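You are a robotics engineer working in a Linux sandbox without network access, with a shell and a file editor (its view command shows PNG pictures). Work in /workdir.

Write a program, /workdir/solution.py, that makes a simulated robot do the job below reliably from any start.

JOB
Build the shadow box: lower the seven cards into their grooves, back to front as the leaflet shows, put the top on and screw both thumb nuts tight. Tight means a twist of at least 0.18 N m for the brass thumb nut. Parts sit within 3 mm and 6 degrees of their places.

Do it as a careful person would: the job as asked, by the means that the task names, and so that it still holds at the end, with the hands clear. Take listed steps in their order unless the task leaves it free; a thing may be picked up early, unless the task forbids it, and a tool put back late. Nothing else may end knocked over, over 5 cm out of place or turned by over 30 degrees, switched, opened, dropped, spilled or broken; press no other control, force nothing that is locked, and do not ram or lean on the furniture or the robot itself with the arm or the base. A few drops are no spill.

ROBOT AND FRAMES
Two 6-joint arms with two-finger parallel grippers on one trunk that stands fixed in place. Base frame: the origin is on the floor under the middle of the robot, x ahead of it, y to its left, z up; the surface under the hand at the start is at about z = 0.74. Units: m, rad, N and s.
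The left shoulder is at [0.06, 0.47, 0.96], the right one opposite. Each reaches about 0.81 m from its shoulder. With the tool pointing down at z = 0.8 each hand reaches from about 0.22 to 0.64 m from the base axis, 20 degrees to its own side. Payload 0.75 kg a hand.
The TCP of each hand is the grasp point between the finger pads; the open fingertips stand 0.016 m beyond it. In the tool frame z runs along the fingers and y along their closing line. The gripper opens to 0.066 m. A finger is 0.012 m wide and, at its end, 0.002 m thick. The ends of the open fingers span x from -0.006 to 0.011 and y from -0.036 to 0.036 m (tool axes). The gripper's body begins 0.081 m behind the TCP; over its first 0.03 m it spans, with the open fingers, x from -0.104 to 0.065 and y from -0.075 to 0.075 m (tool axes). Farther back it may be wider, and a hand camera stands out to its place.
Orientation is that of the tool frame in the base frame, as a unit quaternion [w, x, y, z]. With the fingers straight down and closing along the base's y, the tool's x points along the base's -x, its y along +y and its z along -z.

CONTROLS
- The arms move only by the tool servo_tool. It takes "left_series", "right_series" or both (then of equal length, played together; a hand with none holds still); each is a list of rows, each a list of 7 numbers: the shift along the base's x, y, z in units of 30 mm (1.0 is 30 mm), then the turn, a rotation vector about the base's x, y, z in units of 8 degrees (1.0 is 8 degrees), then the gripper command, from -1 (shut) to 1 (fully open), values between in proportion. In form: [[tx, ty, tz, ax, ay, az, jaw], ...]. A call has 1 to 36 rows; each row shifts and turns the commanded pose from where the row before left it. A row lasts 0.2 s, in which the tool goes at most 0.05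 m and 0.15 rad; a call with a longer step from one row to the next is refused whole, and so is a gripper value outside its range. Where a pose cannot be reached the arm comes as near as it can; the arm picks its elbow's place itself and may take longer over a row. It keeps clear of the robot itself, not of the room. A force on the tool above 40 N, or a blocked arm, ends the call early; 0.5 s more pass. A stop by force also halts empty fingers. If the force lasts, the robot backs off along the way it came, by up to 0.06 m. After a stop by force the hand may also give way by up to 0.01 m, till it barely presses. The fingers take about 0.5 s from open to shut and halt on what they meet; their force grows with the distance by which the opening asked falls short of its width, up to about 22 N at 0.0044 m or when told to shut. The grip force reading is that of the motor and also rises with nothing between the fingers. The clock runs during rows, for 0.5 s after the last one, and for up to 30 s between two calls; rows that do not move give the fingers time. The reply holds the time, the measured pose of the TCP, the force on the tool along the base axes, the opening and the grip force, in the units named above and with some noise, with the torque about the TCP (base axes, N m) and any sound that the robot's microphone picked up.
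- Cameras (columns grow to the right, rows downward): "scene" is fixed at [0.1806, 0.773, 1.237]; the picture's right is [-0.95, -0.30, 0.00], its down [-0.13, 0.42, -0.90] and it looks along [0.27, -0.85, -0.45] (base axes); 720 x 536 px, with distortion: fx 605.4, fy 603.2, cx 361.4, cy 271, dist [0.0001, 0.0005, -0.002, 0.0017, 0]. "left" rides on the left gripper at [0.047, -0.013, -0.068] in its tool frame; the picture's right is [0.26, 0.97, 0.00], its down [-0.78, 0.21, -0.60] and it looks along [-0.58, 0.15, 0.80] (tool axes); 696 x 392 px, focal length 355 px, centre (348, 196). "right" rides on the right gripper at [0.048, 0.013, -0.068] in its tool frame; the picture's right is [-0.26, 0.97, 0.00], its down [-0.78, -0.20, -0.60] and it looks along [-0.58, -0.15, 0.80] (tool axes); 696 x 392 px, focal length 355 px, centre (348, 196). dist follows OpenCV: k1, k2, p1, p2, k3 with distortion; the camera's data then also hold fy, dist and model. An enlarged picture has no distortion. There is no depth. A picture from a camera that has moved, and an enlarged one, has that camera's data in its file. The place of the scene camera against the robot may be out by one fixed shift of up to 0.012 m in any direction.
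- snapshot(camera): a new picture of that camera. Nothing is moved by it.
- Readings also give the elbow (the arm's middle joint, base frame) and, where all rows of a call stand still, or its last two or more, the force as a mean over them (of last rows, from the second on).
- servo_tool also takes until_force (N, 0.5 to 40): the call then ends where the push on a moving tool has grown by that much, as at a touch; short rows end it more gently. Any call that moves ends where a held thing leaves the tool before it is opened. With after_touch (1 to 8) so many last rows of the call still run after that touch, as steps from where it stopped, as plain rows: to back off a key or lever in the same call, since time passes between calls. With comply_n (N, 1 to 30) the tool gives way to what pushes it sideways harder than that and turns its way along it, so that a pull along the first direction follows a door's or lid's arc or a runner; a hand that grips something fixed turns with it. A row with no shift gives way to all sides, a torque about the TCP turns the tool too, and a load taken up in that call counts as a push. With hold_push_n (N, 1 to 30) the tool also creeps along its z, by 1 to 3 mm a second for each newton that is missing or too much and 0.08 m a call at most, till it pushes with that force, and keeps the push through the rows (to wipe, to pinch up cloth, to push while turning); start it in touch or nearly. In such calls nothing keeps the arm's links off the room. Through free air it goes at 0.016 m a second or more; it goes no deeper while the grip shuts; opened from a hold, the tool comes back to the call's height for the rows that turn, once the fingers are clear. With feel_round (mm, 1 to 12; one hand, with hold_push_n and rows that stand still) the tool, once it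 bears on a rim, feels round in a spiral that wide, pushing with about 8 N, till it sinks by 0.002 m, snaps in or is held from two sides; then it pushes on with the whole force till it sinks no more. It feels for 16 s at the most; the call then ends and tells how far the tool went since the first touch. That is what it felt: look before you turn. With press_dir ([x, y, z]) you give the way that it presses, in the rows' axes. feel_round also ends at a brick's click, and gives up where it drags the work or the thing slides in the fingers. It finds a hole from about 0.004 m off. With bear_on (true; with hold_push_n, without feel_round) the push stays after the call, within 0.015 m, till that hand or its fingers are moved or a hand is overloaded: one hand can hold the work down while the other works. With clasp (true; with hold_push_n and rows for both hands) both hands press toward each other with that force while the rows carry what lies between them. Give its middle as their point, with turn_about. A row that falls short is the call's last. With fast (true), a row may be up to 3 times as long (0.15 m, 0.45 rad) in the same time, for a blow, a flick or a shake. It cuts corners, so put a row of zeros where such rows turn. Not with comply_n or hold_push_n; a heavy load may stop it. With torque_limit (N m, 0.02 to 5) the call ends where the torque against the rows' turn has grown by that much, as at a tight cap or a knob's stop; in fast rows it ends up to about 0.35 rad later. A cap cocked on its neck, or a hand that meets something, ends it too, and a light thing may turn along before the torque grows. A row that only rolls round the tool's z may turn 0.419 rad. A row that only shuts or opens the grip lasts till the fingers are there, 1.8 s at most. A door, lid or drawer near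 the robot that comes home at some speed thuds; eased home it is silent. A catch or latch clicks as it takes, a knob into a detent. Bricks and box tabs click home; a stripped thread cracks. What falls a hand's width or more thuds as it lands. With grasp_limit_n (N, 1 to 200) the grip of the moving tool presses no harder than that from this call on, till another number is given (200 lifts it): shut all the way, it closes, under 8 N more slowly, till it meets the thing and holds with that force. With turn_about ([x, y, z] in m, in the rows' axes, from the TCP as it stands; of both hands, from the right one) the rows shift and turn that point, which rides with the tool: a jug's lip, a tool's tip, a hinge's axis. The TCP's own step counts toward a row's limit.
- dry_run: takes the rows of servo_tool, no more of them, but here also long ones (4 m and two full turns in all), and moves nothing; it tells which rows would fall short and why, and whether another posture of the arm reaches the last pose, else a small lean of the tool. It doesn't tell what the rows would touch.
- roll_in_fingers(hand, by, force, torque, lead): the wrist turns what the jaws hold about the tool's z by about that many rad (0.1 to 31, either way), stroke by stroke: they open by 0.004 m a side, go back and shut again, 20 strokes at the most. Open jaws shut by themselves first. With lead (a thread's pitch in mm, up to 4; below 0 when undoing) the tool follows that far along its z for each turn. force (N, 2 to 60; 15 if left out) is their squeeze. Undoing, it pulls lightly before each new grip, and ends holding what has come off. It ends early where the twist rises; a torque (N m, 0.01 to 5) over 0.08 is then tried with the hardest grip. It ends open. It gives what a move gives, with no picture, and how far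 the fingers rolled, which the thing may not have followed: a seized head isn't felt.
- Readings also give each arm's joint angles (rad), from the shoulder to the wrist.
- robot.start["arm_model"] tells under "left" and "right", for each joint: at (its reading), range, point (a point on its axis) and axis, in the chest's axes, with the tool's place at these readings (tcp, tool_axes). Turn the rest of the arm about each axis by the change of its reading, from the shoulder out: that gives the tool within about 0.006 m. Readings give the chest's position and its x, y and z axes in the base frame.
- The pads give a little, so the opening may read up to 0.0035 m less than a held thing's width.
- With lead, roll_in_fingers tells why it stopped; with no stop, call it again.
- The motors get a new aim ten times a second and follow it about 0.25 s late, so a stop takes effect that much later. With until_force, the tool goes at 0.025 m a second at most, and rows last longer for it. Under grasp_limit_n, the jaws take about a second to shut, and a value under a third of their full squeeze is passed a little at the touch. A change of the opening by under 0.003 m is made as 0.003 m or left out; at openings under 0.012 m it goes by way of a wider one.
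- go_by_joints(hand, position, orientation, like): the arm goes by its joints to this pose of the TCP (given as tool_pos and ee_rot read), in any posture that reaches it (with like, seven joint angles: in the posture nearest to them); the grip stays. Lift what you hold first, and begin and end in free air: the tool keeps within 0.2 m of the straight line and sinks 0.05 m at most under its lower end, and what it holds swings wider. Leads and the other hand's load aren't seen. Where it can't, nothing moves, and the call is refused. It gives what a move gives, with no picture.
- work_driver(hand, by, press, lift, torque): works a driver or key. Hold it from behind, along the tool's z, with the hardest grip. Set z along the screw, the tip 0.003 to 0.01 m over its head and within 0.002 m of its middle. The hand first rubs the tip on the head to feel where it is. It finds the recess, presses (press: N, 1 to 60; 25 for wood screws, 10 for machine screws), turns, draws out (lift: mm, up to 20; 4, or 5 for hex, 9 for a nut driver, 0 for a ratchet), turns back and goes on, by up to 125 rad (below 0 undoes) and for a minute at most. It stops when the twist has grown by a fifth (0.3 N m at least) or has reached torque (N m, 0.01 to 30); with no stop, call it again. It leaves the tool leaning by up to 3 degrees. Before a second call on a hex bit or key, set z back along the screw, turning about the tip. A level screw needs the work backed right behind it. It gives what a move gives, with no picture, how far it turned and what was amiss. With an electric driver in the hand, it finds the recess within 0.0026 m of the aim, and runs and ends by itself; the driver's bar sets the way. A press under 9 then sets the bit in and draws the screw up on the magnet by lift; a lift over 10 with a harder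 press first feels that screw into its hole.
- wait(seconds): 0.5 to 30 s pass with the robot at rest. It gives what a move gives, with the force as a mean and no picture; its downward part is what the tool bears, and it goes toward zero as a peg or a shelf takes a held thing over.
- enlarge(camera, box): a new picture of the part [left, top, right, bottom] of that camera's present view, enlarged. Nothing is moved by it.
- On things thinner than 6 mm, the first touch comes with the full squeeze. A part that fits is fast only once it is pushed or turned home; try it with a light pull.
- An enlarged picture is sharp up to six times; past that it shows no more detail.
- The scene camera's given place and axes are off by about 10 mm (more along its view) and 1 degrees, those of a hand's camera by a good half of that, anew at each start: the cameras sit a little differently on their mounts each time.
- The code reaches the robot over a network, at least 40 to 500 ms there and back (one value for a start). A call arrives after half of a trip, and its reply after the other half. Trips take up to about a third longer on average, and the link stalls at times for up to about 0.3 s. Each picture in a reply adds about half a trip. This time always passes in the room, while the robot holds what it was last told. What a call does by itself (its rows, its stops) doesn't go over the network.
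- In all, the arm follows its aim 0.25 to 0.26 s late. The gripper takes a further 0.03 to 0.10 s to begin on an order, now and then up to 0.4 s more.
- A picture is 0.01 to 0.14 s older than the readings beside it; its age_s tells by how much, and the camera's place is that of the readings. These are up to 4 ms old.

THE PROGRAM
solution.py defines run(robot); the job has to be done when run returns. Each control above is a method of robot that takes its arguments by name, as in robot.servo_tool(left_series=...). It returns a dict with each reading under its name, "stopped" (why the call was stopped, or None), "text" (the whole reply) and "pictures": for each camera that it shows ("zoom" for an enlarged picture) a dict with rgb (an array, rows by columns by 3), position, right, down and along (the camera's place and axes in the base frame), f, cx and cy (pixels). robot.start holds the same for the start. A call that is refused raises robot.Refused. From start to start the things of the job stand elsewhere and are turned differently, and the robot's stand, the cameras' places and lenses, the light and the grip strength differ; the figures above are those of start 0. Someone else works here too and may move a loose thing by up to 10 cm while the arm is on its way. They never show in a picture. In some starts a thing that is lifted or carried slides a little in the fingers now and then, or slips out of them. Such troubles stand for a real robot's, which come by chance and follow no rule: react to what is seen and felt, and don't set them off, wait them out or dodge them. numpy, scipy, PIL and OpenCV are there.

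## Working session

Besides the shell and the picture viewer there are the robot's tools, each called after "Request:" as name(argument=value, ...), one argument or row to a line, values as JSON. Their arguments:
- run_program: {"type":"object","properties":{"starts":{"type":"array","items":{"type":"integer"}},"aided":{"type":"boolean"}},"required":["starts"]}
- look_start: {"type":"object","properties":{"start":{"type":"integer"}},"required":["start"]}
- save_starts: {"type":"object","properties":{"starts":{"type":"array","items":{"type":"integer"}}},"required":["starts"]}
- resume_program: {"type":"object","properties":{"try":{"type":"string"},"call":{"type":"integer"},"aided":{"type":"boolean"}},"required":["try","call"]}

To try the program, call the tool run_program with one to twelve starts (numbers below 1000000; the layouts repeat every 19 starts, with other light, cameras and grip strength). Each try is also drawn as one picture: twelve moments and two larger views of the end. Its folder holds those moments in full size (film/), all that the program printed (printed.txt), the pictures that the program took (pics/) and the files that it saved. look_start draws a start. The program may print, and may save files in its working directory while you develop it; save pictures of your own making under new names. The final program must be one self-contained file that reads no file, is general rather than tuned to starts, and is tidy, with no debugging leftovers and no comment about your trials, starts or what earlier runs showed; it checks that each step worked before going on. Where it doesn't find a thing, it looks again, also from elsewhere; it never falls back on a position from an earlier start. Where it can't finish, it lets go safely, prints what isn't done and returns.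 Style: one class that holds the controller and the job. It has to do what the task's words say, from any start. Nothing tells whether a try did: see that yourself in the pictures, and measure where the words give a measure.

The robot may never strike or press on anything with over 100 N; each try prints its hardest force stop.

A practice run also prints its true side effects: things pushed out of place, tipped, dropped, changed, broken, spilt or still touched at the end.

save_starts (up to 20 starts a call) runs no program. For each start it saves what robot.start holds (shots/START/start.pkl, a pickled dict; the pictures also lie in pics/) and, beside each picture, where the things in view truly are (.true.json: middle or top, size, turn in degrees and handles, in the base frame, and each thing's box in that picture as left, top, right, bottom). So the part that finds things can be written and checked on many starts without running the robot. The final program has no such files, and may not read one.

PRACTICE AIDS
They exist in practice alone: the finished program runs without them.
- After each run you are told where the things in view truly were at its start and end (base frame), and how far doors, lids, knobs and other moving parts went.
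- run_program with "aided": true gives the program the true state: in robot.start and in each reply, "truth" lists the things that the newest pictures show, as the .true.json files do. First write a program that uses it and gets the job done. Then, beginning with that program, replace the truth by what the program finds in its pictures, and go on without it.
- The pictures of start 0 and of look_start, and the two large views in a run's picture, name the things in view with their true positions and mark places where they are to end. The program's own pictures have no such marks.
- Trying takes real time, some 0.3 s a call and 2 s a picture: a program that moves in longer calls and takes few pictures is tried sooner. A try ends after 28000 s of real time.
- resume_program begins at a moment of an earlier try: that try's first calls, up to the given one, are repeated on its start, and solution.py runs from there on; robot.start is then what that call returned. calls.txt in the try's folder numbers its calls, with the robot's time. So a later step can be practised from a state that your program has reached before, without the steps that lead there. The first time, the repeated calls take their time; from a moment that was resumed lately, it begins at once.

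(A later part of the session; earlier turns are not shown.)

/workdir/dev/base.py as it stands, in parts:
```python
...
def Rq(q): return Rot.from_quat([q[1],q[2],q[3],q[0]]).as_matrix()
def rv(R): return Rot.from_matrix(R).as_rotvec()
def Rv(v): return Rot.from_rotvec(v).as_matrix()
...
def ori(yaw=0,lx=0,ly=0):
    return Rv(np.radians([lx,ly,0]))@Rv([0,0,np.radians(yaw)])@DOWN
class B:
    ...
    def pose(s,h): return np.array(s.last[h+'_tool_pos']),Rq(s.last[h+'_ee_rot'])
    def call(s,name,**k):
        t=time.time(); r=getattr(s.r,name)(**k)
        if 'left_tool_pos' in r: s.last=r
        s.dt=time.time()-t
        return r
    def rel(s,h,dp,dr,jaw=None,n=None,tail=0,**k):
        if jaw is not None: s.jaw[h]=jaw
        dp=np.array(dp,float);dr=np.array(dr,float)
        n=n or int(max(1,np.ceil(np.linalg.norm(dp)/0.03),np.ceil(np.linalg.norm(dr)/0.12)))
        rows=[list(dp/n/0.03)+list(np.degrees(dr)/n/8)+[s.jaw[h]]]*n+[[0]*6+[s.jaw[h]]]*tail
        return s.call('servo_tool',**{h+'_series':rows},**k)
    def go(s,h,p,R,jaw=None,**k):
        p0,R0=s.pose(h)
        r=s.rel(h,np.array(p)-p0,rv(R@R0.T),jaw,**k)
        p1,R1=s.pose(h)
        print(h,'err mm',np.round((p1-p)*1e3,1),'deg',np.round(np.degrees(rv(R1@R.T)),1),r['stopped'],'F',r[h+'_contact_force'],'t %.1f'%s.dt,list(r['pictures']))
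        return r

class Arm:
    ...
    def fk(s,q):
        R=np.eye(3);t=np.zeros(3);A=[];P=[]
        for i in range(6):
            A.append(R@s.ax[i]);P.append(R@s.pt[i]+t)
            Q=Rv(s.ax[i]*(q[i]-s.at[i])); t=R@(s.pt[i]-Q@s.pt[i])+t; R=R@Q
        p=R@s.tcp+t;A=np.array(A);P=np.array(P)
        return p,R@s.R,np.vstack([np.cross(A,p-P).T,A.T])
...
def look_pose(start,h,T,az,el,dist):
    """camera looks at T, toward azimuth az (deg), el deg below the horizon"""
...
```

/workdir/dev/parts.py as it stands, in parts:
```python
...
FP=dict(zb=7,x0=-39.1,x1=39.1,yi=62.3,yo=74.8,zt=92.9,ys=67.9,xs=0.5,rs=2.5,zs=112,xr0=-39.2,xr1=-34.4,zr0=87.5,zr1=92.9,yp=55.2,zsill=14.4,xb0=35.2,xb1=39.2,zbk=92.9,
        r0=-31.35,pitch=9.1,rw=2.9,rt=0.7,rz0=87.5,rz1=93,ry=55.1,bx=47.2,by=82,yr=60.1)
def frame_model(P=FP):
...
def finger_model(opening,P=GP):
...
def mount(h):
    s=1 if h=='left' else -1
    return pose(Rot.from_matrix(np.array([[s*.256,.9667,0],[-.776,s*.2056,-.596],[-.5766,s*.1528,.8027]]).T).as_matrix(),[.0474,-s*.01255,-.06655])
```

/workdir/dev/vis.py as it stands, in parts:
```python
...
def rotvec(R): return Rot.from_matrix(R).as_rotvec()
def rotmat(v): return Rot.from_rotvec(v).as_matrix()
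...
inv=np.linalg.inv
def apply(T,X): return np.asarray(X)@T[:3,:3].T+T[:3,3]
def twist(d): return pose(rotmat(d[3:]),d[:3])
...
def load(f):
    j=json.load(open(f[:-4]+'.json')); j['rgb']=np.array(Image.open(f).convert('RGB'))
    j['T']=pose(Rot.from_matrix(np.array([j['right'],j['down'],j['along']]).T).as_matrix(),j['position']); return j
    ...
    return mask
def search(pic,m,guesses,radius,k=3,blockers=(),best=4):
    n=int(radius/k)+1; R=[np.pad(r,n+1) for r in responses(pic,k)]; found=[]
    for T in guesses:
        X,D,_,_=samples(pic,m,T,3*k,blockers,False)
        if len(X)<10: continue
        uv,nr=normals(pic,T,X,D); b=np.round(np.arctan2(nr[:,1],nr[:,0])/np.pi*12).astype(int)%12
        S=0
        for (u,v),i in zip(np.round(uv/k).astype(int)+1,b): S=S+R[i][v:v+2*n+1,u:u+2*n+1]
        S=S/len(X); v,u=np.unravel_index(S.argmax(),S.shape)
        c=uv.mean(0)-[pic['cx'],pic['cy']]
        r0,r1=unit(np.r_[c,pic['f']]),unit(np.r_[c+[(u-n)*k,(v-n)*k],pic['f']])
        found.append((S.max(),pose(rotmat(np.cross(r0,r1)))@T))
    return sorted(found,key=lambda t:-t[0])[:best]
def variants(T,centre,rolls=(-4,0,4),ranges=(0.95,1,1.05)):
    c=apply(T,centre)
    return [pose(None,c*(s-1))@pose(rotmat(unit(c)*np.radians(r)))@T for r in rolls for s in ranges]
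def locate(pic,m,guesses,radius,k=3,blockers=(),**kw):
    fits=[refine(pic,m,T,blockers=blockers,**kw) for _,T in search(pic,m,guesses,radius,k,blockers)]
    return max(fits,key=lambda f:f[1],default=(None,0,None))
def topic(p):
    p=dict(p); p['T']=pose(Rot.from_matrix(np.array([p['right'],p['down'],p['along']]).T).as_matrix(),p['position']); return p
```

```bash
cd /workdir; sed -i "s/^GP=.*/GP=dict(xa=-1.07,xb=8.83,yt=1.53,xc=-13.82,xd=15.93,yb=17.68,y0=-0.05,y1=3.46,zt=16)/" dev/parts.py
cat > solution.py <<'E'
import sys; sys.path.insert(0,'/workdir/dev')
from base import *
import io,contextlib
def run(robot):
  with contextlib.redirect_stdout(io.StringIO()):
    b=B(robot); log=[]
    def snap(h,tag):
        r=b.call('snapshot',camera=h); log.append((tag,h,r['pictures'][h],{k:v for k,v in b.last.items() if k!='pictures'}))
    F=[np.array(t['centre']) for t in robot.start['truth'] if 'frame' in t['name']][0]
    b.go('left',[0.35,0.35,1.0],ori(0)); b.go('right',[0.35,-0.35,1.0],ori(0))
    for j in (0,1):
        b.call('servo_tool',left_series=[[0]*6+[j]]*3,right_series=[[0]*6+[j]]*3)
        snap('left','jaw'); snap('right','jaw')
    for h,sg in (('left',1),('right',-1)):
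        for az,el,d in ((45,35,0.3),(85,30,0.3),(85,60,0.3),(0,45,0.26),(45,55,0.36),(60,25,0.45)):
            p,R=look_pose(robot.start,h,F,-az*sg,el,d)
            b.go(h,p,R); snap(h,'view')
        for yaw in (-90,-45,0,45,90):
            b.go(h,F+[-0.02,0.07*sg,0.17],ori(yaw*sg,-10*sg)); snap(h,'roll')
        for yaw,lean in ((90,28),(90,45),(60,28)):
            b.go(h,F+[0,0.0*sg,0.17],ori(yaw*sg,-lean*sg)); snap(h,'lean')
        b.go(h,[0.35,0.35*sg,1.0],ori(0))
    pickle.dump((robot.start,log),open('log.pkl','wb'))
E
```

```text
(no output)
```

Request:
run_program(
  starts=[6,18],
  aided=true,
)

```text
start 6: the program ran to its end; ended at 82 s after 66 calls; force stops 0; side effects: none; picture: runs/010_start6/film.png
truly, at the start (base frame, m): black tree card middle [0.36, -0.18, 0.787], turned -90.0 degrees; green meadow card middle [0.355, 0.195, 0.787], turned -90.0 degrees; teal pine wood card middle [0.48, -0.18, 0.787], turned -90.0 degrees; blue hill card middle [0.415, 0.195, 0.787], turned -90.0 degrees; purple mountain card middle [0.42, -0.18, 0.787], turned -90.0 degrees; pink cloud card middle [0.295, 0.195, 0.787], turned -90.0 degrees; yellow sun card middle [0.475, 0.195, 0.787], turned -90.0 degrees; oak top with a knob middle [0.431, 0.401, 0.767], turned 107.0 degrees; brass thumb nut middle [0.455, -0.3, 0.751], turned 90.0 degrees; brass thumb nut middle [0.385, -0.3, 0.751], turned 90.0 degrees; grooved oak frame middle [0.399, 0.01, 0.802], turned -90.0 degrees; shadow box project tray middle [0.38, 0.01, 0.75], turned -90.0 degrees; shadow box leaflet middle [0.708, 0.051, 0.873], turned -95.0 degrees
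truly, at the end (base frame, m): black tree card middle [0.36, -0.18, 0.787], turned -90.0 degrees; green meadow card middle [0.355, 0.195, 0.787], turned -90.0 degrees; teal pine wood card middle [0.48, -0.18, 0.787], turned -90.0 degrees; blue hill card middle [0.415, 0.195, 0.787], turned -90.0 degrees; purple mountain card middle [0.42, -0.18, 0.787], turned -90.0 degrees; pink cloud card middle [0.295, 0.195, 0.787], turned -90.0 degrees; yellow sun card middle [0.475, 0.195, 0.787], turned -90.0 degrees; oak top with a knob middle [0.431, 0.401, 0.767], turned 107.0 degrees; brass thumb nut middle [0.455, -0.3, 0.751], turned 90.0 degrees; brass thumb nut middle [0.385, -0.3, 0.751], turned 90.0 degrees; grooved oak frame middle [0.399, 0.01, 0.802], turned -90.0 degrees; shadow box project tray middle [0.38, 0.01, 0.75], turned -90.0 degrees

start 18: the program ran to its end; ended at 74 s after 66 calls; force stops 0; side effects: none; picture: runs/010_start18/film.png
truly, at the start (base frame, m): black tree card middle [0.36, -0.18, 0.787], turned -90.0 degrees; green meadow card middle [0.355, 0.195, 0.787], turned -90.0 degrees; teal pine wood card middle [0.48, -0.18, 0.787], turned -90.0 degrees; blue hill card middle [0.415, 0.195, 0.787], turned -90.0 degrees; purple mountain card middle [0.42, -0.18, 0.787], turned -90.0 degrees; pink cloud card middle [0.295, 0.195, 0.787], turned -90.0 degrees; yellow sun card middle [0.475, 0.195, 0.787], turned -90.0 degrees; oak top with a knob middle [0.465, 0.379, 0.767], turned 130.0 degrees; brass thumb nut middle [0.455, -0.3, 0.751], turned 90.0 degrees; brass thumb nut middle [0.385, -0.3, 0.751], turned 90.0 degrees; grooved oak frame middle [0.399, 0.01, 0.802], turned -90.0 degrees; shadow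 box project tray middle [0.38, 0.01, 0.75], turned -90.0 degrees; shadow box leaflet middle [0.674, 0.031, 0.873], turned -92.0 degrees
truly, at the end (base frame, m): black tree card middle [0.36, -0.18, 0.787], turned -90.0 degrees; green meadow card middle [0.355, 0.195, 0.787], turned -90.0 degrees; teal pine wood card middle [0.48, -0.18, 0.787], turned -90.0 degrees; blue hill card middle [0.415, 0.195, 0.787], turned -90.0 degrees; purple mountain card middle [0.42, -0.18, 0.787], turned -90.0 degrees; pink cloud card middle [0.295, 0.195, 0.787], turned -90.0 degrees; yellow sun card middle [0.475, 0.195, 0.787], turned -90.0 degrees; oak top with a knob middle [0.465, 0.379, 0.767], turned 130.0 degrees; brass thumb nut middle [0.455, -0.3, 0.751], turned 90.0 degrees; brass thumb nut middle [0.385, -0.3, 0.751], turned 90.0 degrees; grooved oak frame middle [0.399, 0.01, 0.802], turned -90.0 degrees; shadow box project tray middle [0.38, 0.01, 0.75], turned -90.0 degrees
```

```bash
cd /workdir; cat >> dev/parts.py <<'E'
def dark_pic(p):
    p={k:p[k] for k in ('rgb','f','cx','cy')}; v=p['rgb'].max(2).astype(np.float32)
    p['tone']=cv2.GaussianBlur(np.log(np.clip(v+25,75,150)),(0,0),0.8)[...,None].repeat(3,2); return p
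def hand_eye(h,p,o):
    T,q,H=locate(dark_pic(p),finger_model(o),variants(inv(mount(h)),[0,0,0],(0,),np.arange(0.84,1.2,0.04)),60,3,prior=(0.01,0.006),sched=((12,0),(8,0),(4,0),(2,0)))
    return inv(T),q
E
cat > t.py <<'E'
import sys,glob,time,pickle; sys.path.insert(0,'dev')
from parts import *
from base import Rq,Arm
from scipy.optimize import least_squares
np.set_printoptions(suppress=True,linewidth=150)
m=frame_model(); K=[0,1,3,4,5,6]; out={}
for run in ('009_start6','009_start18'):
    st,log=pickle.load(open(f'runs/{run}/log.pkl','rb')); F=pose(None,[0.3995,0.01,0.745])
    for h in ('left','right'):
        for tag,hh,p,r in log[:4]:
            if hh==h: X,q=hand_eye(h,p,r[h+'_opening']); print(h,q.round(2),((X-mount(h))[:3,3]*1e3).round(1),np.degrees(rotvec(X[:3,:3]@mount(h)[:3,:3].T)).round(2))
        D=[]
        for tag,hh,p,r in log[4:]:
            if hh!=h: continue
            p=topic(p); tool=pose(Rq(r[h+'_ee_rot']),r[h+'_tool_pos'])
            T,q,H=locate(p,m,variants(inv(tool@X)@F,[0,0,0.06]),60,3)
            if q>0.45: D.append((tool,np.array(r[h+'_joint angles'])[K],F@inv(T),H,q,np.array(r[h+'_contact_force'])))
        out[run,h]=(D,X,st['arm_model'][h])
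pickle.dump(out,open('pics/kin.pkl','wb'))
E
python3 t.py; cat > t2.py <<'E'
import sys,glob,time,pickle; sys.path.insert(0,'dev')
from parts import *
from base import Rq,Arm
from scipy.optimize import least_squares
np.set_printoptions(suppress=True,linewidth=150)
for key,(D,X,am) in pickle.load(open('pics/kin.pkl','rb')).items():
    A=Arm(am,np.array([0,0,.96])); print(key,len(D))
    for mode in (0,1,2):
        def res(x):
            o=[]
            for tool,q,C,H,_,f in D:
                p,R,J=A.fk(q); dq=x[:6].copy()
                if mode>=1: dq+=x[12:18]*J[2]
                d=J@dq; T=pose(rotmat(d[3:])@tool[:3,:3],tool[:3,3]+d[:3])
                Tt=C@inv(X@twist(x[6:12]) if mode==2 else X)
                o.append(np.r_[(Tt-T)[:3,3]*1e3,np.degrees(rotvec(Tt[:3,:3]@T[:3,:3].T))*3])
            return np.r_[np.ravel(o),x*0.5]
        r=least_squares(res,np.zeros(18)); e=r.fun[:-18].reshape(-1,6)/[1,1,1,3,3,3]
        print(' rms',np.sqrt((e**2).mean(0)).round(2),'dq',np.degrees(r.x[:6]).round(1),'sag',np.degrees(r.x[12:]).round(1),'X',(X[:3,:3]@r.x[6:9]*1e3).round(1),np.degrees(X[:3,:3]@r.x[9:12]).round(1))
E
python3 t2.py
```

```text
Traceback (most recent call last):
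  File "/workdir/t.py", line 8, in <module>
    st,log=pickle.load(open(f'runs/{run}/log.pkl','rb')); F=pose(None,[0.3995,0.01,0.745])
                       ~~~~^^^^^^^^^^^^^^^^^^^^^^^^^^^^
FileNotFoundError: [Errno 2] No such file or directory: 'runs/009_start6/log.pkl'
Traceback (most recent call last):
  File "/workdir/t2.py", line 6, in <module>
    for key,(D,X,am) in pickle.load(open('pics/kin.pkl','rb')).items():
                                    ~~~~^^^^^^^^^^^^^^^^^^^^^
FileNotFoundError: [Errno 2] No such file or directory: 'pics/kin.pkl'
```

```bash
cd /workdir; sed -i 's/009_/010_/g' t.py; python3 t.py; python3 t2.py
```

```text
left 0.55 [ 1.9 -0.5 -2.6] [-3.13  0.86 -2.59]
left 0.55 [ 2.2 -1.2 -2.8] [-3.51  0.81 -2.12]
right 0.83 [ 4.9  0.7 -5.8] [ 0.98 -0.04  1.36]
right 0.85 [ 5.3  0.8 -6.8] [1.   0.01 1.17]
left 0.6 [-6.2  1.7  5.4] [ 0.82 -1.24  0.76]
left 0.8 [-7.4  0.6  5.5] [ 0.31 -0.48  0.11]
right 0.8 [ 5.5  1.7 -3.8] [-1.22  0.31 -1.19]
right 0.84 [ 4.9  3.2 -3.2] [-0.67  0.29 -0.22]
('010_start6', 'left') 13
 rms [1.67 1.83 2.21 1.45 2.4  0.92] dq [ 0.6  0.3 -0.4 -2.3  1.  -4.9] sag [0. 0. 0. 0. 0. 0.] X [0. 0. 0.] [0. 0. 0.]
 rms [2.14 1.9  2.4  1.48 2.24 0.87] dq [ 0.6  1.8 -2.4 -2.   1.5 -4.9] sag [ 0.   2.9 -5.5 -7.5 12.5  1.5] X [-0.  0. -0.] [ 0. -0.  0.]
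 rms [1.35 1.27 2.18 0.5  0.25 0.27] dq [ 1.1  0.3 -0.8 -3.7  0.5 25.2] sag [-0.  -0.1 -1.3  2.2 -0.7 -0.5] X [-0.9 30.3 -2.3] [ 3.2  0.3 29.2]
('010_start6', 'right') 14
 rms [1.   1.49 1.13 0.48 0.88 0.41] dq [ 0.4 -0.3  0.2 -1.  -0.2 -5. ] sag [0. 0. 0. 0. 0. 0.] X [0. 0. 0.] [0. 0. 0.]
 rms [1.28 1.3  1.12 0.43 0.81 0.39] dq [ 0.4 -0.2  0.2 -0.8  0.1 -4.9] sag [ 0.   0.2  0.4 -7.1  5.8  0.1] X [-0.  0. -0.] [0. 0. 0.]
 rms [0.88 1.07 0.83 0.17 0.15 0.14] dq [  0.5  -0.1   0.   -1.3   0.1 -16.2] sag [-0.  -0.4  0.7 -1.1  0.5  0.5] X [-2.5  9.2 -2.3] [-1.1 -0.  11.4]
('010_start18', 'left') 14
 rms [1.34 1.45 1.36 0.49 0.31 0.15] dq [ 0.9 -0.5  1.  -1.2 -1.9 -3. ] sag [0. 0. 0. 0. 0. 0.] X [0. 0. 0.] [0. 0. 0.]
 rms [1.29 1.24 1.   0.52 0.28 0.16] dq [ 0.9 -1.2  2.4 -1.  -1.9 -2.9] sag [-0.  -1.5  4.4 -5.6 -0.4  2.6] X [ 0.  0. -0.] [-0.  0. -0.]
 rms [0.95 1.14 0.89 0.19 0.28 0.15] dq [  1.   -1.2   2.2  -1.5  -2.1 -15.4] sag [-0.  -1.8  3.7 -1.2 -2.   5.5] X [-3.5 -9.1 -2.5] [  0.2   0.5 -12.6]
('010_start18', 'right') 14
 rms [1.39 1.03 0.97 0.38 0.5  0.28] dq [ 1.1 -0.1  0.3 -2.8 -0.6  2. ] sag [0. 0. 0. 0. 0. 0.] X [0. 0. 0.] [0. 0. 0.]
 rms [1.3  1.02 0.83 0.38 0.43 0.28] dq [ 1.1 -1.2  1.5 -2.8 -0.9  2.1] sag [ 0.  -2.   3.5 -1.2 -5.8  0.5] X [ 0.  0. -0.] [0. 0. 0.]
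 rms [0.81 0.7  0.62 0.12 0.12 0.12] dq [ 1.  -0.3  0.6 -2.6 -0.8 -6.3] sag [ 0.  -0.8  1.2  0.8 -1.   0.3] X [-1.9  9.2 -1.8] [ 0.7 -0.1  8.1]
```

```bash
cd /workdir; python3 - <<'E'
s=open('dev/vis.py').read()
s=s.replace("def search(pic,m,guesses,radius,k=3,blockers=(),best=4):","def search(pic,m,guesses,radius,k=3,blockers=(),best=4,slide=False):")
s=s.replace("        found.append((S.max(),pose(rotmat(np.cross(r0,r1)))@T))","        z=1/np.mean(1/apply(T,X)[:,2])*k/pic['f']\n        found.append((S.max(),(pose(None,[(u-n)*z,(v-n)*z,0]) if slide else pose(rotmat(np.cross(r0,r1))))@T))")
s=s.replace("def locate(pic,m,guesses,radius,k=3,blockers=(),**kw):","def locate(pic,m,guesses,radius,k=3,blockers=(),slide=False,**kw):")
s=s.replace("search(pic,m,guesses,radius,k,blockers)]","search(pic,m,guesses,radius,k,blockers,4,slide)]")
open('dev/vis.py','w').write(s)
s=open('dev/parts.py').read()
s=s[:s.index('def hand_eye')]+'''def hand_eye(h,p,o):
    G=[pose(None,[x,y,z])@inv(mount(h)) for x in (-.006,0,.006) for y in (-.006,0,.006) for z in np.arange(-.016,.017,.004)]
    T,q,H=locate(dark_pic(p),finger_model(o),G,21,3,slide=True,prior=(0.01,0.006),sched=((10,0),(8,0),(5,0),(3,0),(2,0)))
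    return inv(T),q
'''
open('dev/parts.py','w').write(s)
s=open('t2.py').read()
s=s.replace("return np.r_[np.ravel(o),x*0.5]","return np.r_[np.ravel(o),x*np.r_[[.5]*6,[30]*3,[50]*3,[5]*6]]").replace("for mode in (0,1,2)","for mode in (0,2)")
open('t2.py','w').write(s)
E
python3 t.py; python3 t2.py
```

```text
left 0.95 [ 3.6  5.8 -3. ] [-0.35  0.04  0.01]
left 0.96 [ 3.8  5.8 -3.5] [-0.35  0.03  0.01]
right 0.94 [ 5.3 -1.8 -6.2] [-0.12 -0.03  0.29]
right 0.96 [ 5.6 -1.4 -7.3] [-0.04 -0.    0.47]
left 0.96 [-7.7  0.5  4.7] [0.3  0.04 0.05]
left 0.93 [-7.8  0.5  5.2] [ 0.23 -0.03  0.08]
right 0.98 [ 5.1  4.5 -2.9] [-0.06  0.06  0.06]
right 0.97 [ 4.9  4.6 -2.6] [-0.04  0.06  0.24]
('010_start6', 'left') 14
 rms [1.01 1.26 0.84 0.21 0.15 0.15] dq [ 0.9  0.7 -1.  -3.1  1.6 -2.2] sag [0. 0. 0. 0. 0. 0.] X [0. 0. 0.] [0. 0. 0.]
 rms [0.81 1.02 0.64 0.1  0.14 0.15] dq [ 0.9  1.4 -1.8 -3.2  1.4 -2.1] sag [ 0.   0.8 -2.4  2.7  1.2  0. ] X [ 0.7 -0.3 -2.2] [-0.1  0.2  0.2]
('010_start6', 'right') 14
 rms [1.14 1.45 1.05 0.18 0.17 0.14] dq [ 0.5 -0.2 -0.1 -1.3  0.1 -4.1] sag [0. 0. 0. 0. 0. 0.] X [0. 0. 0.] [0. 0. 0.]
 rms [0.91 1.11 0.85 0.19 0.15 0.15] dq [ 0.5 -0.4  0.2 -1.4 -0.  -4.1] sag [ 0.  -0.7  1.  -1.2 -0.2  0. ] X [ 0.8  0.5 -1.7] [-0.1  0.1  0. ]
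('010_start18', 'left') 14
 rms [1.29 1.38 1.52 0.2  0.34 0.16] dq [ 0.9 -0.6  1.1 -1.3 -2.1 -2.9] sag [0. 0. 0. 0. 0. 0.] X [0. 0. 0.] [0. 0. 0.]
 rms [0.99 1.17 0.92 0.2  0.23 0.16] dq [ 1.  -1.5  2.4 -1.4 -2.3 -2.9] sag [ 0.  -2.2  3.7 -0.7 -2.5  0.1] X [ 0.6 -0.3 -1.8] [ 0.3  0.1 -0. ]
('010_start18', 'right') 14
 rms [1.18 1.07 0.93 0.14 0.1  0.12] dq [ 1.  -0.2  0.4 -2.5 -0.7  1.4] sag [0. 0. 0. 0. 0. 0.] X [0. 0. 0.] [0. 0. 0.]
 rms [0.77 0.68 0.64 0.12 0.12 0.11] dq [ 1.  -0.5  0.8 -2.6 -0.9  1.3] sag [-0.  -1.   1.1  0.7 -1.3  0. ] X [ 0.9  0.8 -1.9] [0. 0. 0.]
```

```bash
cd /workdir; cat > t2.py <<'E'
import sys,glob,time,pickle; sys.path.insert(0,'dev')
from parts import *
from base import Rq,Arm
from scipy.optimize import least_squares
np.set_printoptions(suppress=True,linewidth=150)
F=pose(None,[0.3995,0.01,0.745])
for key,(D,X,am) in pickle.load(open('pics/kin.pkl','rb')).items():
    A=Arm(am,np.array([0,0,.96])); print(key,len(D))
    for mode in (0,1,2):
        def res(x):
            o=[]
            for tool,q,C,H,_,f in D:
                p,R,J=A.fk(q); dq=x[:6].copy()
                if mode==2: dq+=x[12:18]*J[2]+x[19:25]*np.tanh(J[:3].T@f/1.0)*np.r_[1,1,1,0,0,0]
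                d=J@dq; T=pose(rotmat(d[3:])@tool[:3,:3],tool[:3,3]+d[:3])
                C=C.copy(); c=F[:3,3]+[0,0,0.09]; C[:3,3]=c+(C[:3,3]-c)*(1+x[18])+x[25:28]
                Tt=C@inv(X@twist(x[6:12]) if mode>=1 else X)
                o.append(np.r_[(Tt-T)[:3,3]*1e3,np.degrees(rotvec(Tt[:3,:3]@T[:3,:3].T))*3])
            return np.r_[np.ravel(o),x*np.r_[[.5]*6,[30]*3,[50]*3,[5]*6,1,[5]*6,[100]*3]]
        r=least_squares(res,np.zeros(28)); e=r.fun[:-28].reshape(-1,6)/[1,1,1,3,3,3]
        print(' rms',np.sqrt((e**2).mean(0)).round(2),'dq',np.degrees(r.x[:6]).round(1),'X',(X[:3,:3]@r.x[6:9]*1e3).round(1),'s',r.x[18].round(4),'F',(r.x[25:]*1e3).round(1),np.degrees(r.x[19:22]).round(2))
E
python3 t2.py
```

```text
('010_start6', 'left') 14
 rms [0.51 0.69 0.44 0.2  0.13 0.14] dq [ 0.9  0.5 -0.5 -3.1  1.4 -2.3] X [-0. -0.  0.] s -0.0104 F [-2.   2.5  0.9] [-0. -0.  0.]
 rms [0.37 0.45 0.4  0.1  0.12 0.13] dq [ 0.8  0.4 -0.6 -3.   1.5 -2.4] X [-1.1  0.4 -0.9] s -0.0155 F [-1.7  3.5  3.5] [-0.  0. -0.]
 rms [0.33 0.43 0.38 0.08 0.09 0.13] dq [ 0.8  0.3 -0.5 -3.1  1.6 -2.4] X [-0.9  0.3 -2. ] s -0.0148 F [-1.7  3.6  4.8] [ 0.04  0.   -0.03]
('010_start6', 'right') 14
 rms [0.63 0.62 0.74 0.2  0.16 0.14] dq [ 0.3  0.2 -0.5 -1.3  0.2 -4.2] X [ 0. -0.  0.] s -0.0125 F [ 1.2 -1.1  1.5] [0. 0. 0.]
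 rms [0.59 0.39 0.72 0.18 0.13 0.13] dq [ 0.4  0.1 -0.5 -1.3  0.2 -4.1] X [-1.2 -0.2  0.8] s -0.018 F [ 0.6 -1.   2.2] [-0. -0. -0.]
 rms [0.57 0.34 0.68 0.16 0.12 0.12] dq [ 0.5 -0.1 -0.2 -1.3  0.3 -4.1] X [-1.2 -0.2  0.6] s -0.0178 F [ 0.3 -1.1  2.8] [-0.01  0.08 -0.05]
('010_start18', 'left') 14
 rms [0.35 0.46 0.52 0.2  0.27 0.13] dq [ 0.2  0.4 -0.1 -1.2 -1.7 -3.5] X [-0.  0. -0.] s -0.0105 F [7.  0.9 0.6] [-0.  0.  0.]
 rms [0.35 0.35 0.53 0.14 0.15 0.12] dq [ 0.2  0.4 -0.2 -1.3 -1.6 -3.4] X [-0.4  0.7 -0.3] s -0.0132 F [7.3 1.6 1.6] [-0.  0. -0.]
 rms [0.34 0.33 0.45 0.15 0.14 0.12] dq [ 0.2  0.6 -0.2 -1.4 -1.6 -3.4] X [-0.3  0.6 -0.8] s -0.0124 F [7.6 1.4 1.7] [-0.01 -0.03 -0.02]
('010_start18', 'right') 14
 rms [0.27 0.34 0.47 0.11 0.13 0.11] dq [ 0.7  0.3 -0.  -2.5 -0.7  1. ] X [ 0. -0.  0.] s -0.0104 F [ 3.  -1.6 -0.3] [-0.  0. -0.]
 rms [0.25 0.27 0.46 0.11 0.13 0.1 ] dq [ 0.7  0.3  0.  -2.5 -0.7  1. ] X [-0.5 -0.1  0.2] s -0.0128 F [ 2.9 -1.8  0.2] [ 0. -0.  0.]
 rms [0.24 0.29 0.35 0.11 0.12 0.11] dq [ 0.7  0.3 -0.1 -2.5 -0.7  1. ] X [-0.4 -0.  -0.2] s -0.0125 F [ 2.9 -1.8  0.4] [-0.01 -0.04  0.  ]
```

```bash
cd /workdir
cat > solution.py <<'E'
import sys; sys.path.insert(0,'/workdir/dev')
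from base import *
def run(robot):
    b=B(robot); h='left'; out=open('out.txt','w')
    pc,Rc=b.pose(h)
    def step(p,R,tag,**k):
        nonlocal pc,Rc
        r=b.rel(h,p-pc,rv(R@Rc.T),**k); pc,Rc=np.array(p),R
        return show()
    def show():
        pm,Rm=b.pose(h); return '%5.1f %5.1f %5.1f|'%tuple((pm-pc)*1e3)
    def rot(): return ' rot %s'%np.degrees(rv(b.pose(h)[1]@Rc.T)).round(1)
    P=np.array([0.44,0.03,0.96]); R=ori(90,-28)
    for d in ([0,0,0],[0,0,-.03],[0,0.1,0.03],[0,0,0],[0,0,-.02],[.004,0,-.02],[.004,.004,-.02],[0,0,-.02],[-0.004,0,-0.03],[0,0,-0.05],[0.003,0,-0.06],[0,0,0.05],[0,0,0.0],[0.05,0.17,0.0],[0.05,0.17,-0.05]):
        s=step(P+d,R,'')
        s+=step(pc,Rc,'')+step(pc,Rc,'',n=5)
        b.call('wait',seconds=2); s+=show()
        print(str(d).ljust(20),s,rot(),file=out)
    step(P,R,'')
    for n in (1,4,10):
        step(P+[0,0,0.04],R,''); s=''
        for z in (0.02,0,-0.02,-0.04,-0.06): s+=step(P+[0,0,z],R,'',n=n)
        print(n,s,rot(),file=out)
    out.close()
E
```

```text
(no output)
```

Request:
run_program(
  starts=[7],
)

```text
start 7: the program ran to its end; ended at 141 s after 79 calls; force stops 0; side effects: none; picture: runs/011_start7/film.png
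truly, at the start (base frame, m): black tree card middle [0.41, -0.18, 0.787], turned -90.0 degrees; green meadow card middle [0.405, 0.195, 0.787], turned -90.0 degrees; teal pine wood card middle [0.53, -0.18, 0.787], turned -90.0 degrees; blue hill card middle [0.465, 0.195, 0.787], turned -90.0 degrees; purple mountain card middle [0.47, -0.18, 0.787], turned -90.0 degrees; pink cloud card middle [0.345, 0.195, 0.787], turned -90.0 degrees; yellow sun card middle [0.525, 0.195, 0.787], turned -90.0 degrees; oak top with a knob middle [0.379, 0.382, 0.765], turned 44.0 degrees; brass thumb nut middle [0.505, -0.3, 0.751], turned 90.0 degrees; brass thumb nut middle [0.435, -0.3, 0.751], turned 90.0 degrees; grooved oak frame middle [0.45, 0.01, 0.802], turned -90.0 degrees; shadow box project tray middle [0.43, 0.01, 0.75], turned -90.0 degrees
truly, at the end (base frame, m): black tree card middle [0.41, -0.18, 0.787], turned -90.0 degrees; green meadow card middle [0.405, 0.195, 0.787], turned -90.0 degrees; teal pine wood card middle [0.53, -0.18, 0.787], turned -90.0 degrees; blue hill card middle [0.465, 0.195, 0.787], turned -90.0 degrees; purple mountain card middle [0.47, -0.18, 0.787], turned -90.0 degrees; pink cloud card middle [0.345, 0.195, 0.787], turned -90.0 degrees; yellow sun card middle [0.525, 0.195, 0.787], turned -90.0 degrees; oak top with a knob middle [0.379, 0.382, 0.765], turned 44.0 degrees; brass thumb nut middle [0.505, -0.3, 0.751], turned 90.0 degrees; brass thumb nut middle [0.435, -0.3, 0.751], turned 90.0 degrees; grooved oak frame middle [0.45, 0.01, 0.802], turned -90.0 degrees; shadow box project tray middle [0.43, 0.01, 0.75], turned -90.0 degrees; shadow box leaflet middle [0.736, -0.07, 0.873], turned -100.0 degrees
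```

```bash
cd /workdir; cat $(ls -d runs/*/ | tail -1)out.txt
```

```text
[0, 0, 0]             -1.2   1.9   7.0| -1.1   1.8   6.5| -1.0   2.2   5.7| -1.2   2.3   4.3|  rot [ 1.2 -0.5  0.1]
[0, 0, -0.03]         -0.8   2.1   7.6| -0.8   2.2   6.8| -0.9   2.5   6.0| -1.0   2.8   5.0|  rot [ 1.2 -0.2  0.5]
[0, 0.1, 0.03]         2.5  -1.8  -9.9|  1.8  -0.6 -10.1|  1.5  -0.3 -10.1|  1.4   0.1  -9.9|  rot [1.8 1.  0.5]
[0, 0, 0]             -3.0   4.7   1.5| -2.4   3.8   1.9| -2.2   3.5   2.2| -1.9   3.1   2.2|  rot [ 1.3 -0.   0.5]
[0, 0, -0.02]         -0.3   2.3   8.1| -0.4   2.2   6.3| -0.5   2.5   5.6| -0.7   2.6   4.8|  rot [ 1.3 -0.2  0.4]
[0.004, 0, -0.02]     -2.7   2.3   1.1| -2.4   2.1   1.3| -2.2   1.8   1.7| -1.8   1.7   1.9|  rot [ 1.4 -0.1  0.5]
[0.004, 0.004, -0.02]  -0.2   1.0  -0.6| -0.2   1.2  -1.0| -0.4   1.3  -1.3| -0.5   1.6  -1.8|  rot [1.7 0.1 0.4]
[0, 0, -0.02]          0.6   3.3  -2.7|  0.3   3.2  -3.0|  0.2   3.2  -3.9| -0.1   3.3  -4.3|  rot [1.8 0.2 0.3]
[-0.004, 0, -0.03]     0.1   3.9  -5.9| -0.1   3.8  -6.1| -0.3   3.8  -6.3| -0.5   3.7  -6.4|  rot [2.2 0.5 0.5]
[0, 0, -0.05]         -1.4   0.6   6.8| -1.3   0.5   6.1| -1.6   0.5   5.1| -1.7   1.0   4.2|  rot [ 1.3 -0.4  0.4]
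[0.003, 0, -0.06]     -1.4   1.2   6.0| -1.4   1.5   5.1| -1.3   2.0   4.5| -1.4   2.1   3.6|  rot [ 1.4 -0.3  0.3]
[0, 0, 0.05]           0.9   1.4 -22.7|  1.0   1.0 -20.4|  0.9   0.9 -19.3|  1.1   0.7 -18.0|  rot [2.6 1.2 0.5]
[0, 0, 0.0]            0.0   2.0  -9.6| -0.3   1.6  -9.9| -0.6   1.6 -10.1| -0.9   1.6 -10.0|  rot [2.4 0.7 0.6]
[0.05, 0.17, 0.0]      0.3   0.1  -8.6| -0.1   0.5  -8.6| -0.5   0.7  -8.4| -0.9   1.0  -8.2|  rot [1.9 1.1 0.6]
[0.05, 0.17, -0.05]   -2.0   1.3  10.8| -2.2   1.5  10.1| -2.3   1.6   9.3| -2.7   1.8   8.3|  rot [ 1.2 -0.3  0.3]
1   0.9   0.7   6.9|  0.5   1.1   7.8| -0.3   2.0   7.4| -0.5   2.0   7.0| -0.4   2.0   7.0|  rot [ 1.2 -0.6  0.5]
4   0.9   0.1 -11.8|  0.2   0.9  -8.2| -0.2   1.5  -2.0| -0.1   1.1   6.2| -0.5   1.3   6.9|  rot [ 1.1 -0.5  0.4]
10   0.6   0.6 -17.3| -0.3   1.3 -12.6| -0.6   1.4  -4.6| -1.1   1.8   1.9| -0.1   1.2   7.2|  rot [ 1.1 -0.5  0.5]
```

```bash
cd /workdir; cat > solution.py <<'E'
import sys; sys.path.insert(0,'/workdir/dev')
from base import *
K=[0,1,3,4,5,6]
def run(robot):
    b=B(robot); h='left'; out=open('out.txt','w'); rng=np.random.default_rng(0); log=[]
    A=Arm(robot.start['arm_model'][h],np.array([0,0,.96]))
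    def row(d): return list(d[:3]/0.03)+list(np.degrees(d[3:])/8)+[1]
    def err(p,R):
        p0,R0=b.pose(h); return np.r_[p-p0,rv(R@R0.T)]
    def nudge(p,R,band):
        e=err(p,R); q=np.array(b.last[h+'_joint angles'])[K]; J=A.fk(q)[2]; dq=np.linalg.solve(J,e)
        ex=band*np.clip(dq/0.001,-1,1); k=J@ex
        n=int(max(1,np.ceil(np.linalg.norm(e[:3])/0.02),np.ceil(np.linalg.norm(e[3:])/0.08)))
        rows=[row(k+e/n)]+[row(e/n)]*(n-1)+([row(0*k)]*1+[row(-k)] if band.any() else [])
        b.call('servo_tool',left_series=rows)
        e2=err(p,R); log.append((band,dq,ex,dq-np.linalg.solve(J,e2)))
        return '%5.1f %5.1f %5.1f %3.1f|'%(*(-e2[:3]*1e3),np.degrees(np.linalg.norm(e2[3:])))
    P=np.array([0.44,0.03,0.96]); R=ori(90,-28)
    b.go(h,P,R)
    for band in (np.zeros(6),np.array([0,22,0,0,0,0])*1e-3,np.array([3.5,22,4,4,5,4])*1e-3):
        print(band,file=out)
        for i in range(8):
            p=P+rng.uniform(-1,1,3)*[.006,.006,.015]; Rr=Rv(rng.normal(0,.01,3))@R
            s=''.join(nudge(p,Rr,band) for k in range(4)); b.call('wait',seconds=2)
            print(s,np.round(-err(p,Rr)[:3]*1e3,1),file=out)
    out.close(); pickle.dump(log,open('log.pkl','wb'))
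E
```

```text
(no output)
```

Request:
run_program(
  starts=[7],
)

```text
start 7: the program ran to its end; ended at 199 s after 121 calls; force stops 0; side effects: none; picture: runs/012_start7/film.png
truly, at the start (base frame, m): black tree card middle [0.41, -0.18, 0.787], turned -90.0 degrees; green meadow card middle [0.405, 0.195, 0.787], turned -90.0 degrees; teal pine wood card middle [0.53, -0.18, 0.787], turned -90.0 degrees; blue hill card middle [0.465, 0.195, 0.787], turned -90.0 degrees; purple mountain card middle [0.47, -0.18, 0.787], turned -90.0 degrees; pink cloud card middle [0.345, 0.195, 0.787], turned -90.0 degrees; yellow sun card middle [0.525, 0.195, 0.787], turned -90.0 degrees; oak top with a knob middle [0.379, 0.382, 0.765], turned 44.0 degrees; brass thumb nut middle [0.505, -0.3, 0.751], turned 90.0 degrees; brass thumb nut middle [0.435, -0.3, 0.751], turned 90.0 degrees; grooved oak frame middle [0.45, 0.01, 0.802], turned -90.0 degrees; shadow box project tray middle [0.43, 0.01, 0.75], turned -90.0 degrees
truly, at the end (base frame, m): black tree card middle [0.41, -0.18, 0.787], turned -90.0 degrees; green meadow card middle [0.405, 0.195, 0.787], turned -90.0 degrees; teal pine wood card middle [0.53, -0.18, 0.787], turned -90.0 degrees; blue hill card middle [0.465, 0.195, 0.787], turned -90.0 degrees; purple mountain card middle [0.47, -0.18, 0.787], turned -90.0 degrees; pink cloud card middle [0.345, 0.195, 0.787], turned -90.0 degrees; yellow sun card middle [0.525, 0.195, 0.787], turned -90.0 degrees; oak top with a knob middle [0.379, 0.382, 0.765], turned 44.0 degrees; brass thumb nut middle [0.505, -0.3, 0.751], turned 90.0 degrees; brass thumb nut middle [0.435, -0.3, 0.751], turned 90.0 degrees;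 grooved oak frame middle [0.45, 0.01, 0.802], turned -90.0 degrees; shadow box project tray middle [0.43, 0.01, 0.75], turned -90.0 degrees; shadow box leaflet middle [0.736, -0.07, 0.873], turned -100.0 degrees
left err mm [-1.7  2.2  7.6] deg [ 1.3 -0.7 -0.3] None F [2.7, -2.7, 4.5] t 2.3 []
```

```bash
cd /workdir; cat $(ls -d runs/*/ | tail -1)out.txt
```

```text
[0. 0. 0. 0. 0. 0.]
  0.6  -1.3  -1.0 0.6|  0.2  -0.6  -5.0 0.5|  0.5  -0.0  -5.4 0.2| -1.2   1.9  -6.2 0.8| [-0.4  2.4 -6.1]
 -1.9  -0.4 -13.3 1.7|  0.3   0.3   0.9 0.5|  2.4   0.9   3.0 0.4|  1.8  -1.2   3.2 0.9| [ 1.2 -1.3  3.1]
 -1.7   2.0  16.7 1.7| -1.2   0.4   1.6 0.3| -0.8  -0.2  -0.2 0.3| -0.3  -0.6  -0.7 0.3| [ 0.2 -0.9 -0.3]
  1.6  -0.9  -9.8 0.5|  0.6  -0.2 -10.1 0.7| -0.6   0.6  -3.0 0.6| -0.3   0.7   0.2 0.3| [-0.1  0.2  1.6]
 -1.5  -1.2  -3.2 0.4|  0.3  -0.4   4.5 0.4|  0.6  -0.5   5.5 0.6|  1.7   0.7   5.4 0.4| [1.6 0.6 5.7]
  1.1   0.5  14.2 1.5| -0.7  -0.1  -0.6 0.3| -1.0   0.1  -2.2 0.2| -2.4   0.4  -3.7 0.7| [-2.5  0.1 -2.6]
  1.6  -0.8 -22.3 2.5|  2.4  -0.4   0.3 0.3|  0.4  -0.3   3.7 0.8| -0.4  -0.5   3.4 0.4| [-0.7 -0.6  4.2]
 -2.1   1.2  20.1 1.9| -1.6   1.6  -5.2 0.8| -0.0   1.5  -5.2 0.7|  0.8  -0.7  -1.3 0.2| [ 1.3 -1.2 -0.3]
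[0.    0.022 0.    0.    0.    0.   ]
  2.3  -2.6  -1.7 0.2|  0.5  -0.8   0.7 0.2| -1.8   1.3  -2.3 0.2| -1.4   1.7  -1.8 0.6| [-0.9  1.3 -0.5]
  0.4   0.7  -0.0 0.3| -0.1   0.1  -0.6 0.2| -0.4  -0.5   0.8 0.1|  0.3  -0.2   1.2 0.2| [ 0.4 -0.5  1.6]
 -0.6  -1.6  -0.6 0.2|  0.0   0.0  -0.4 0.1|  0.6   0.7  -0.4 0.2|  0.3   0.1   0.4 0.3| [ 0.3 -0.1  0.9]
  0.5  -1.3   2.2 0.5|  0.2   0.6  -1.8 0.1|  0.1   0.7  -1.9 0.2| -1.4   0.5   1.4 0.6| [-0.4  0.3  1.6]
 -1.7   0.9  -1.6 0.3|  1.0   1.7  -1.5 0.4|  0.7  -0.8   1.0 0.3|  0.3  -1.3   2.7 0.2| [ 0.5 -1.5  2.9]
 -0.3   0.2  -2.9 0.4|  0.0  -0.8   1.2 0.3|  0.1  -1.4   0.1 0.6|  0.4   1.2  -1.3 0.3| [ 0.3  1.4 -1.6]
  1.3   1.4  -0.7 0.4| -1.6   0.2   1.1 0.4| -0.5  -1.8   1.4 0.4| -0.3   0.4  -0.7 0.4| [-0.9 -0.5 -0.2]
  0.2   0.4   0.1 0.4|  1.2   0.5  -1.4 0.2| -0.0   0.8  -1.6 0.4| -0.2   0.6  -0.2 0.1| [-0.   0.3  0.3]
[0.0035 0.022  0.004  0.004  0.005  0.004 ]
 -0.5  -1.8   1.9 0.4|  1.6   0.1   2.0 0.4| -1.9  -0.5  -0.7 0.2|  1.2   1.7  -1.3 0.2| [ 1.1  1.7 -1.4]
 -1.7   0.6  -1.4 0.1|  0.4  -0.4   0.9 0.2|  0.1  -1.9   1.4 0.6|  1.9   0.7   0.1 0.3| [ 1.5  0.8 -0.1]
 -0.4  -0.7  -1.9 0.1| -0.7   0.7   1.4 0.2| -1.1   0.2   1.5 0.2|  1.6   0.1   0.3 0.4| [1.5 0.1 0.5]
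 -1.4   1.0  -2.9 0.7|  2.6  -2.0   3.6 0.8| -1.4   0.3  -2.2 0.3| -0.3   0.6  -1.8 0.3| [-0.1  0.6 -0.9]
 -1.7  -0.5  -1.7 0.5|  1.7   0.0   1.2 0.3| -0.3  -2.2   2.0 0.4|  1.9   1.8  -2.6 0.5| [ 1.2  2.2 -4.8]
  0.2   1.6   3.6 0.4| -2.3  -0.4  -0.4 0.3|  0.2   0.5   0.3 0.2| -0.6  -0.6  -1.1 0.4| [-0.5 -0.4 -0.5]
  2.3  -0.8  -0.6 0.3| -1.8  -0.6   0.1 0.1|  0.4   1.9  -1.5 0.5| -1.2  -1.7   0.0 0.4| [-0.7 -1.8  1.1]
  1.8  -1.0  -1.6 0.5| -0.4  -0.0   1.4 0.4| -0.1   0.9  -1.1 0.3| -0.9   0.5  -0.8 0.1| [-0.7  0.4 -0.3]
```

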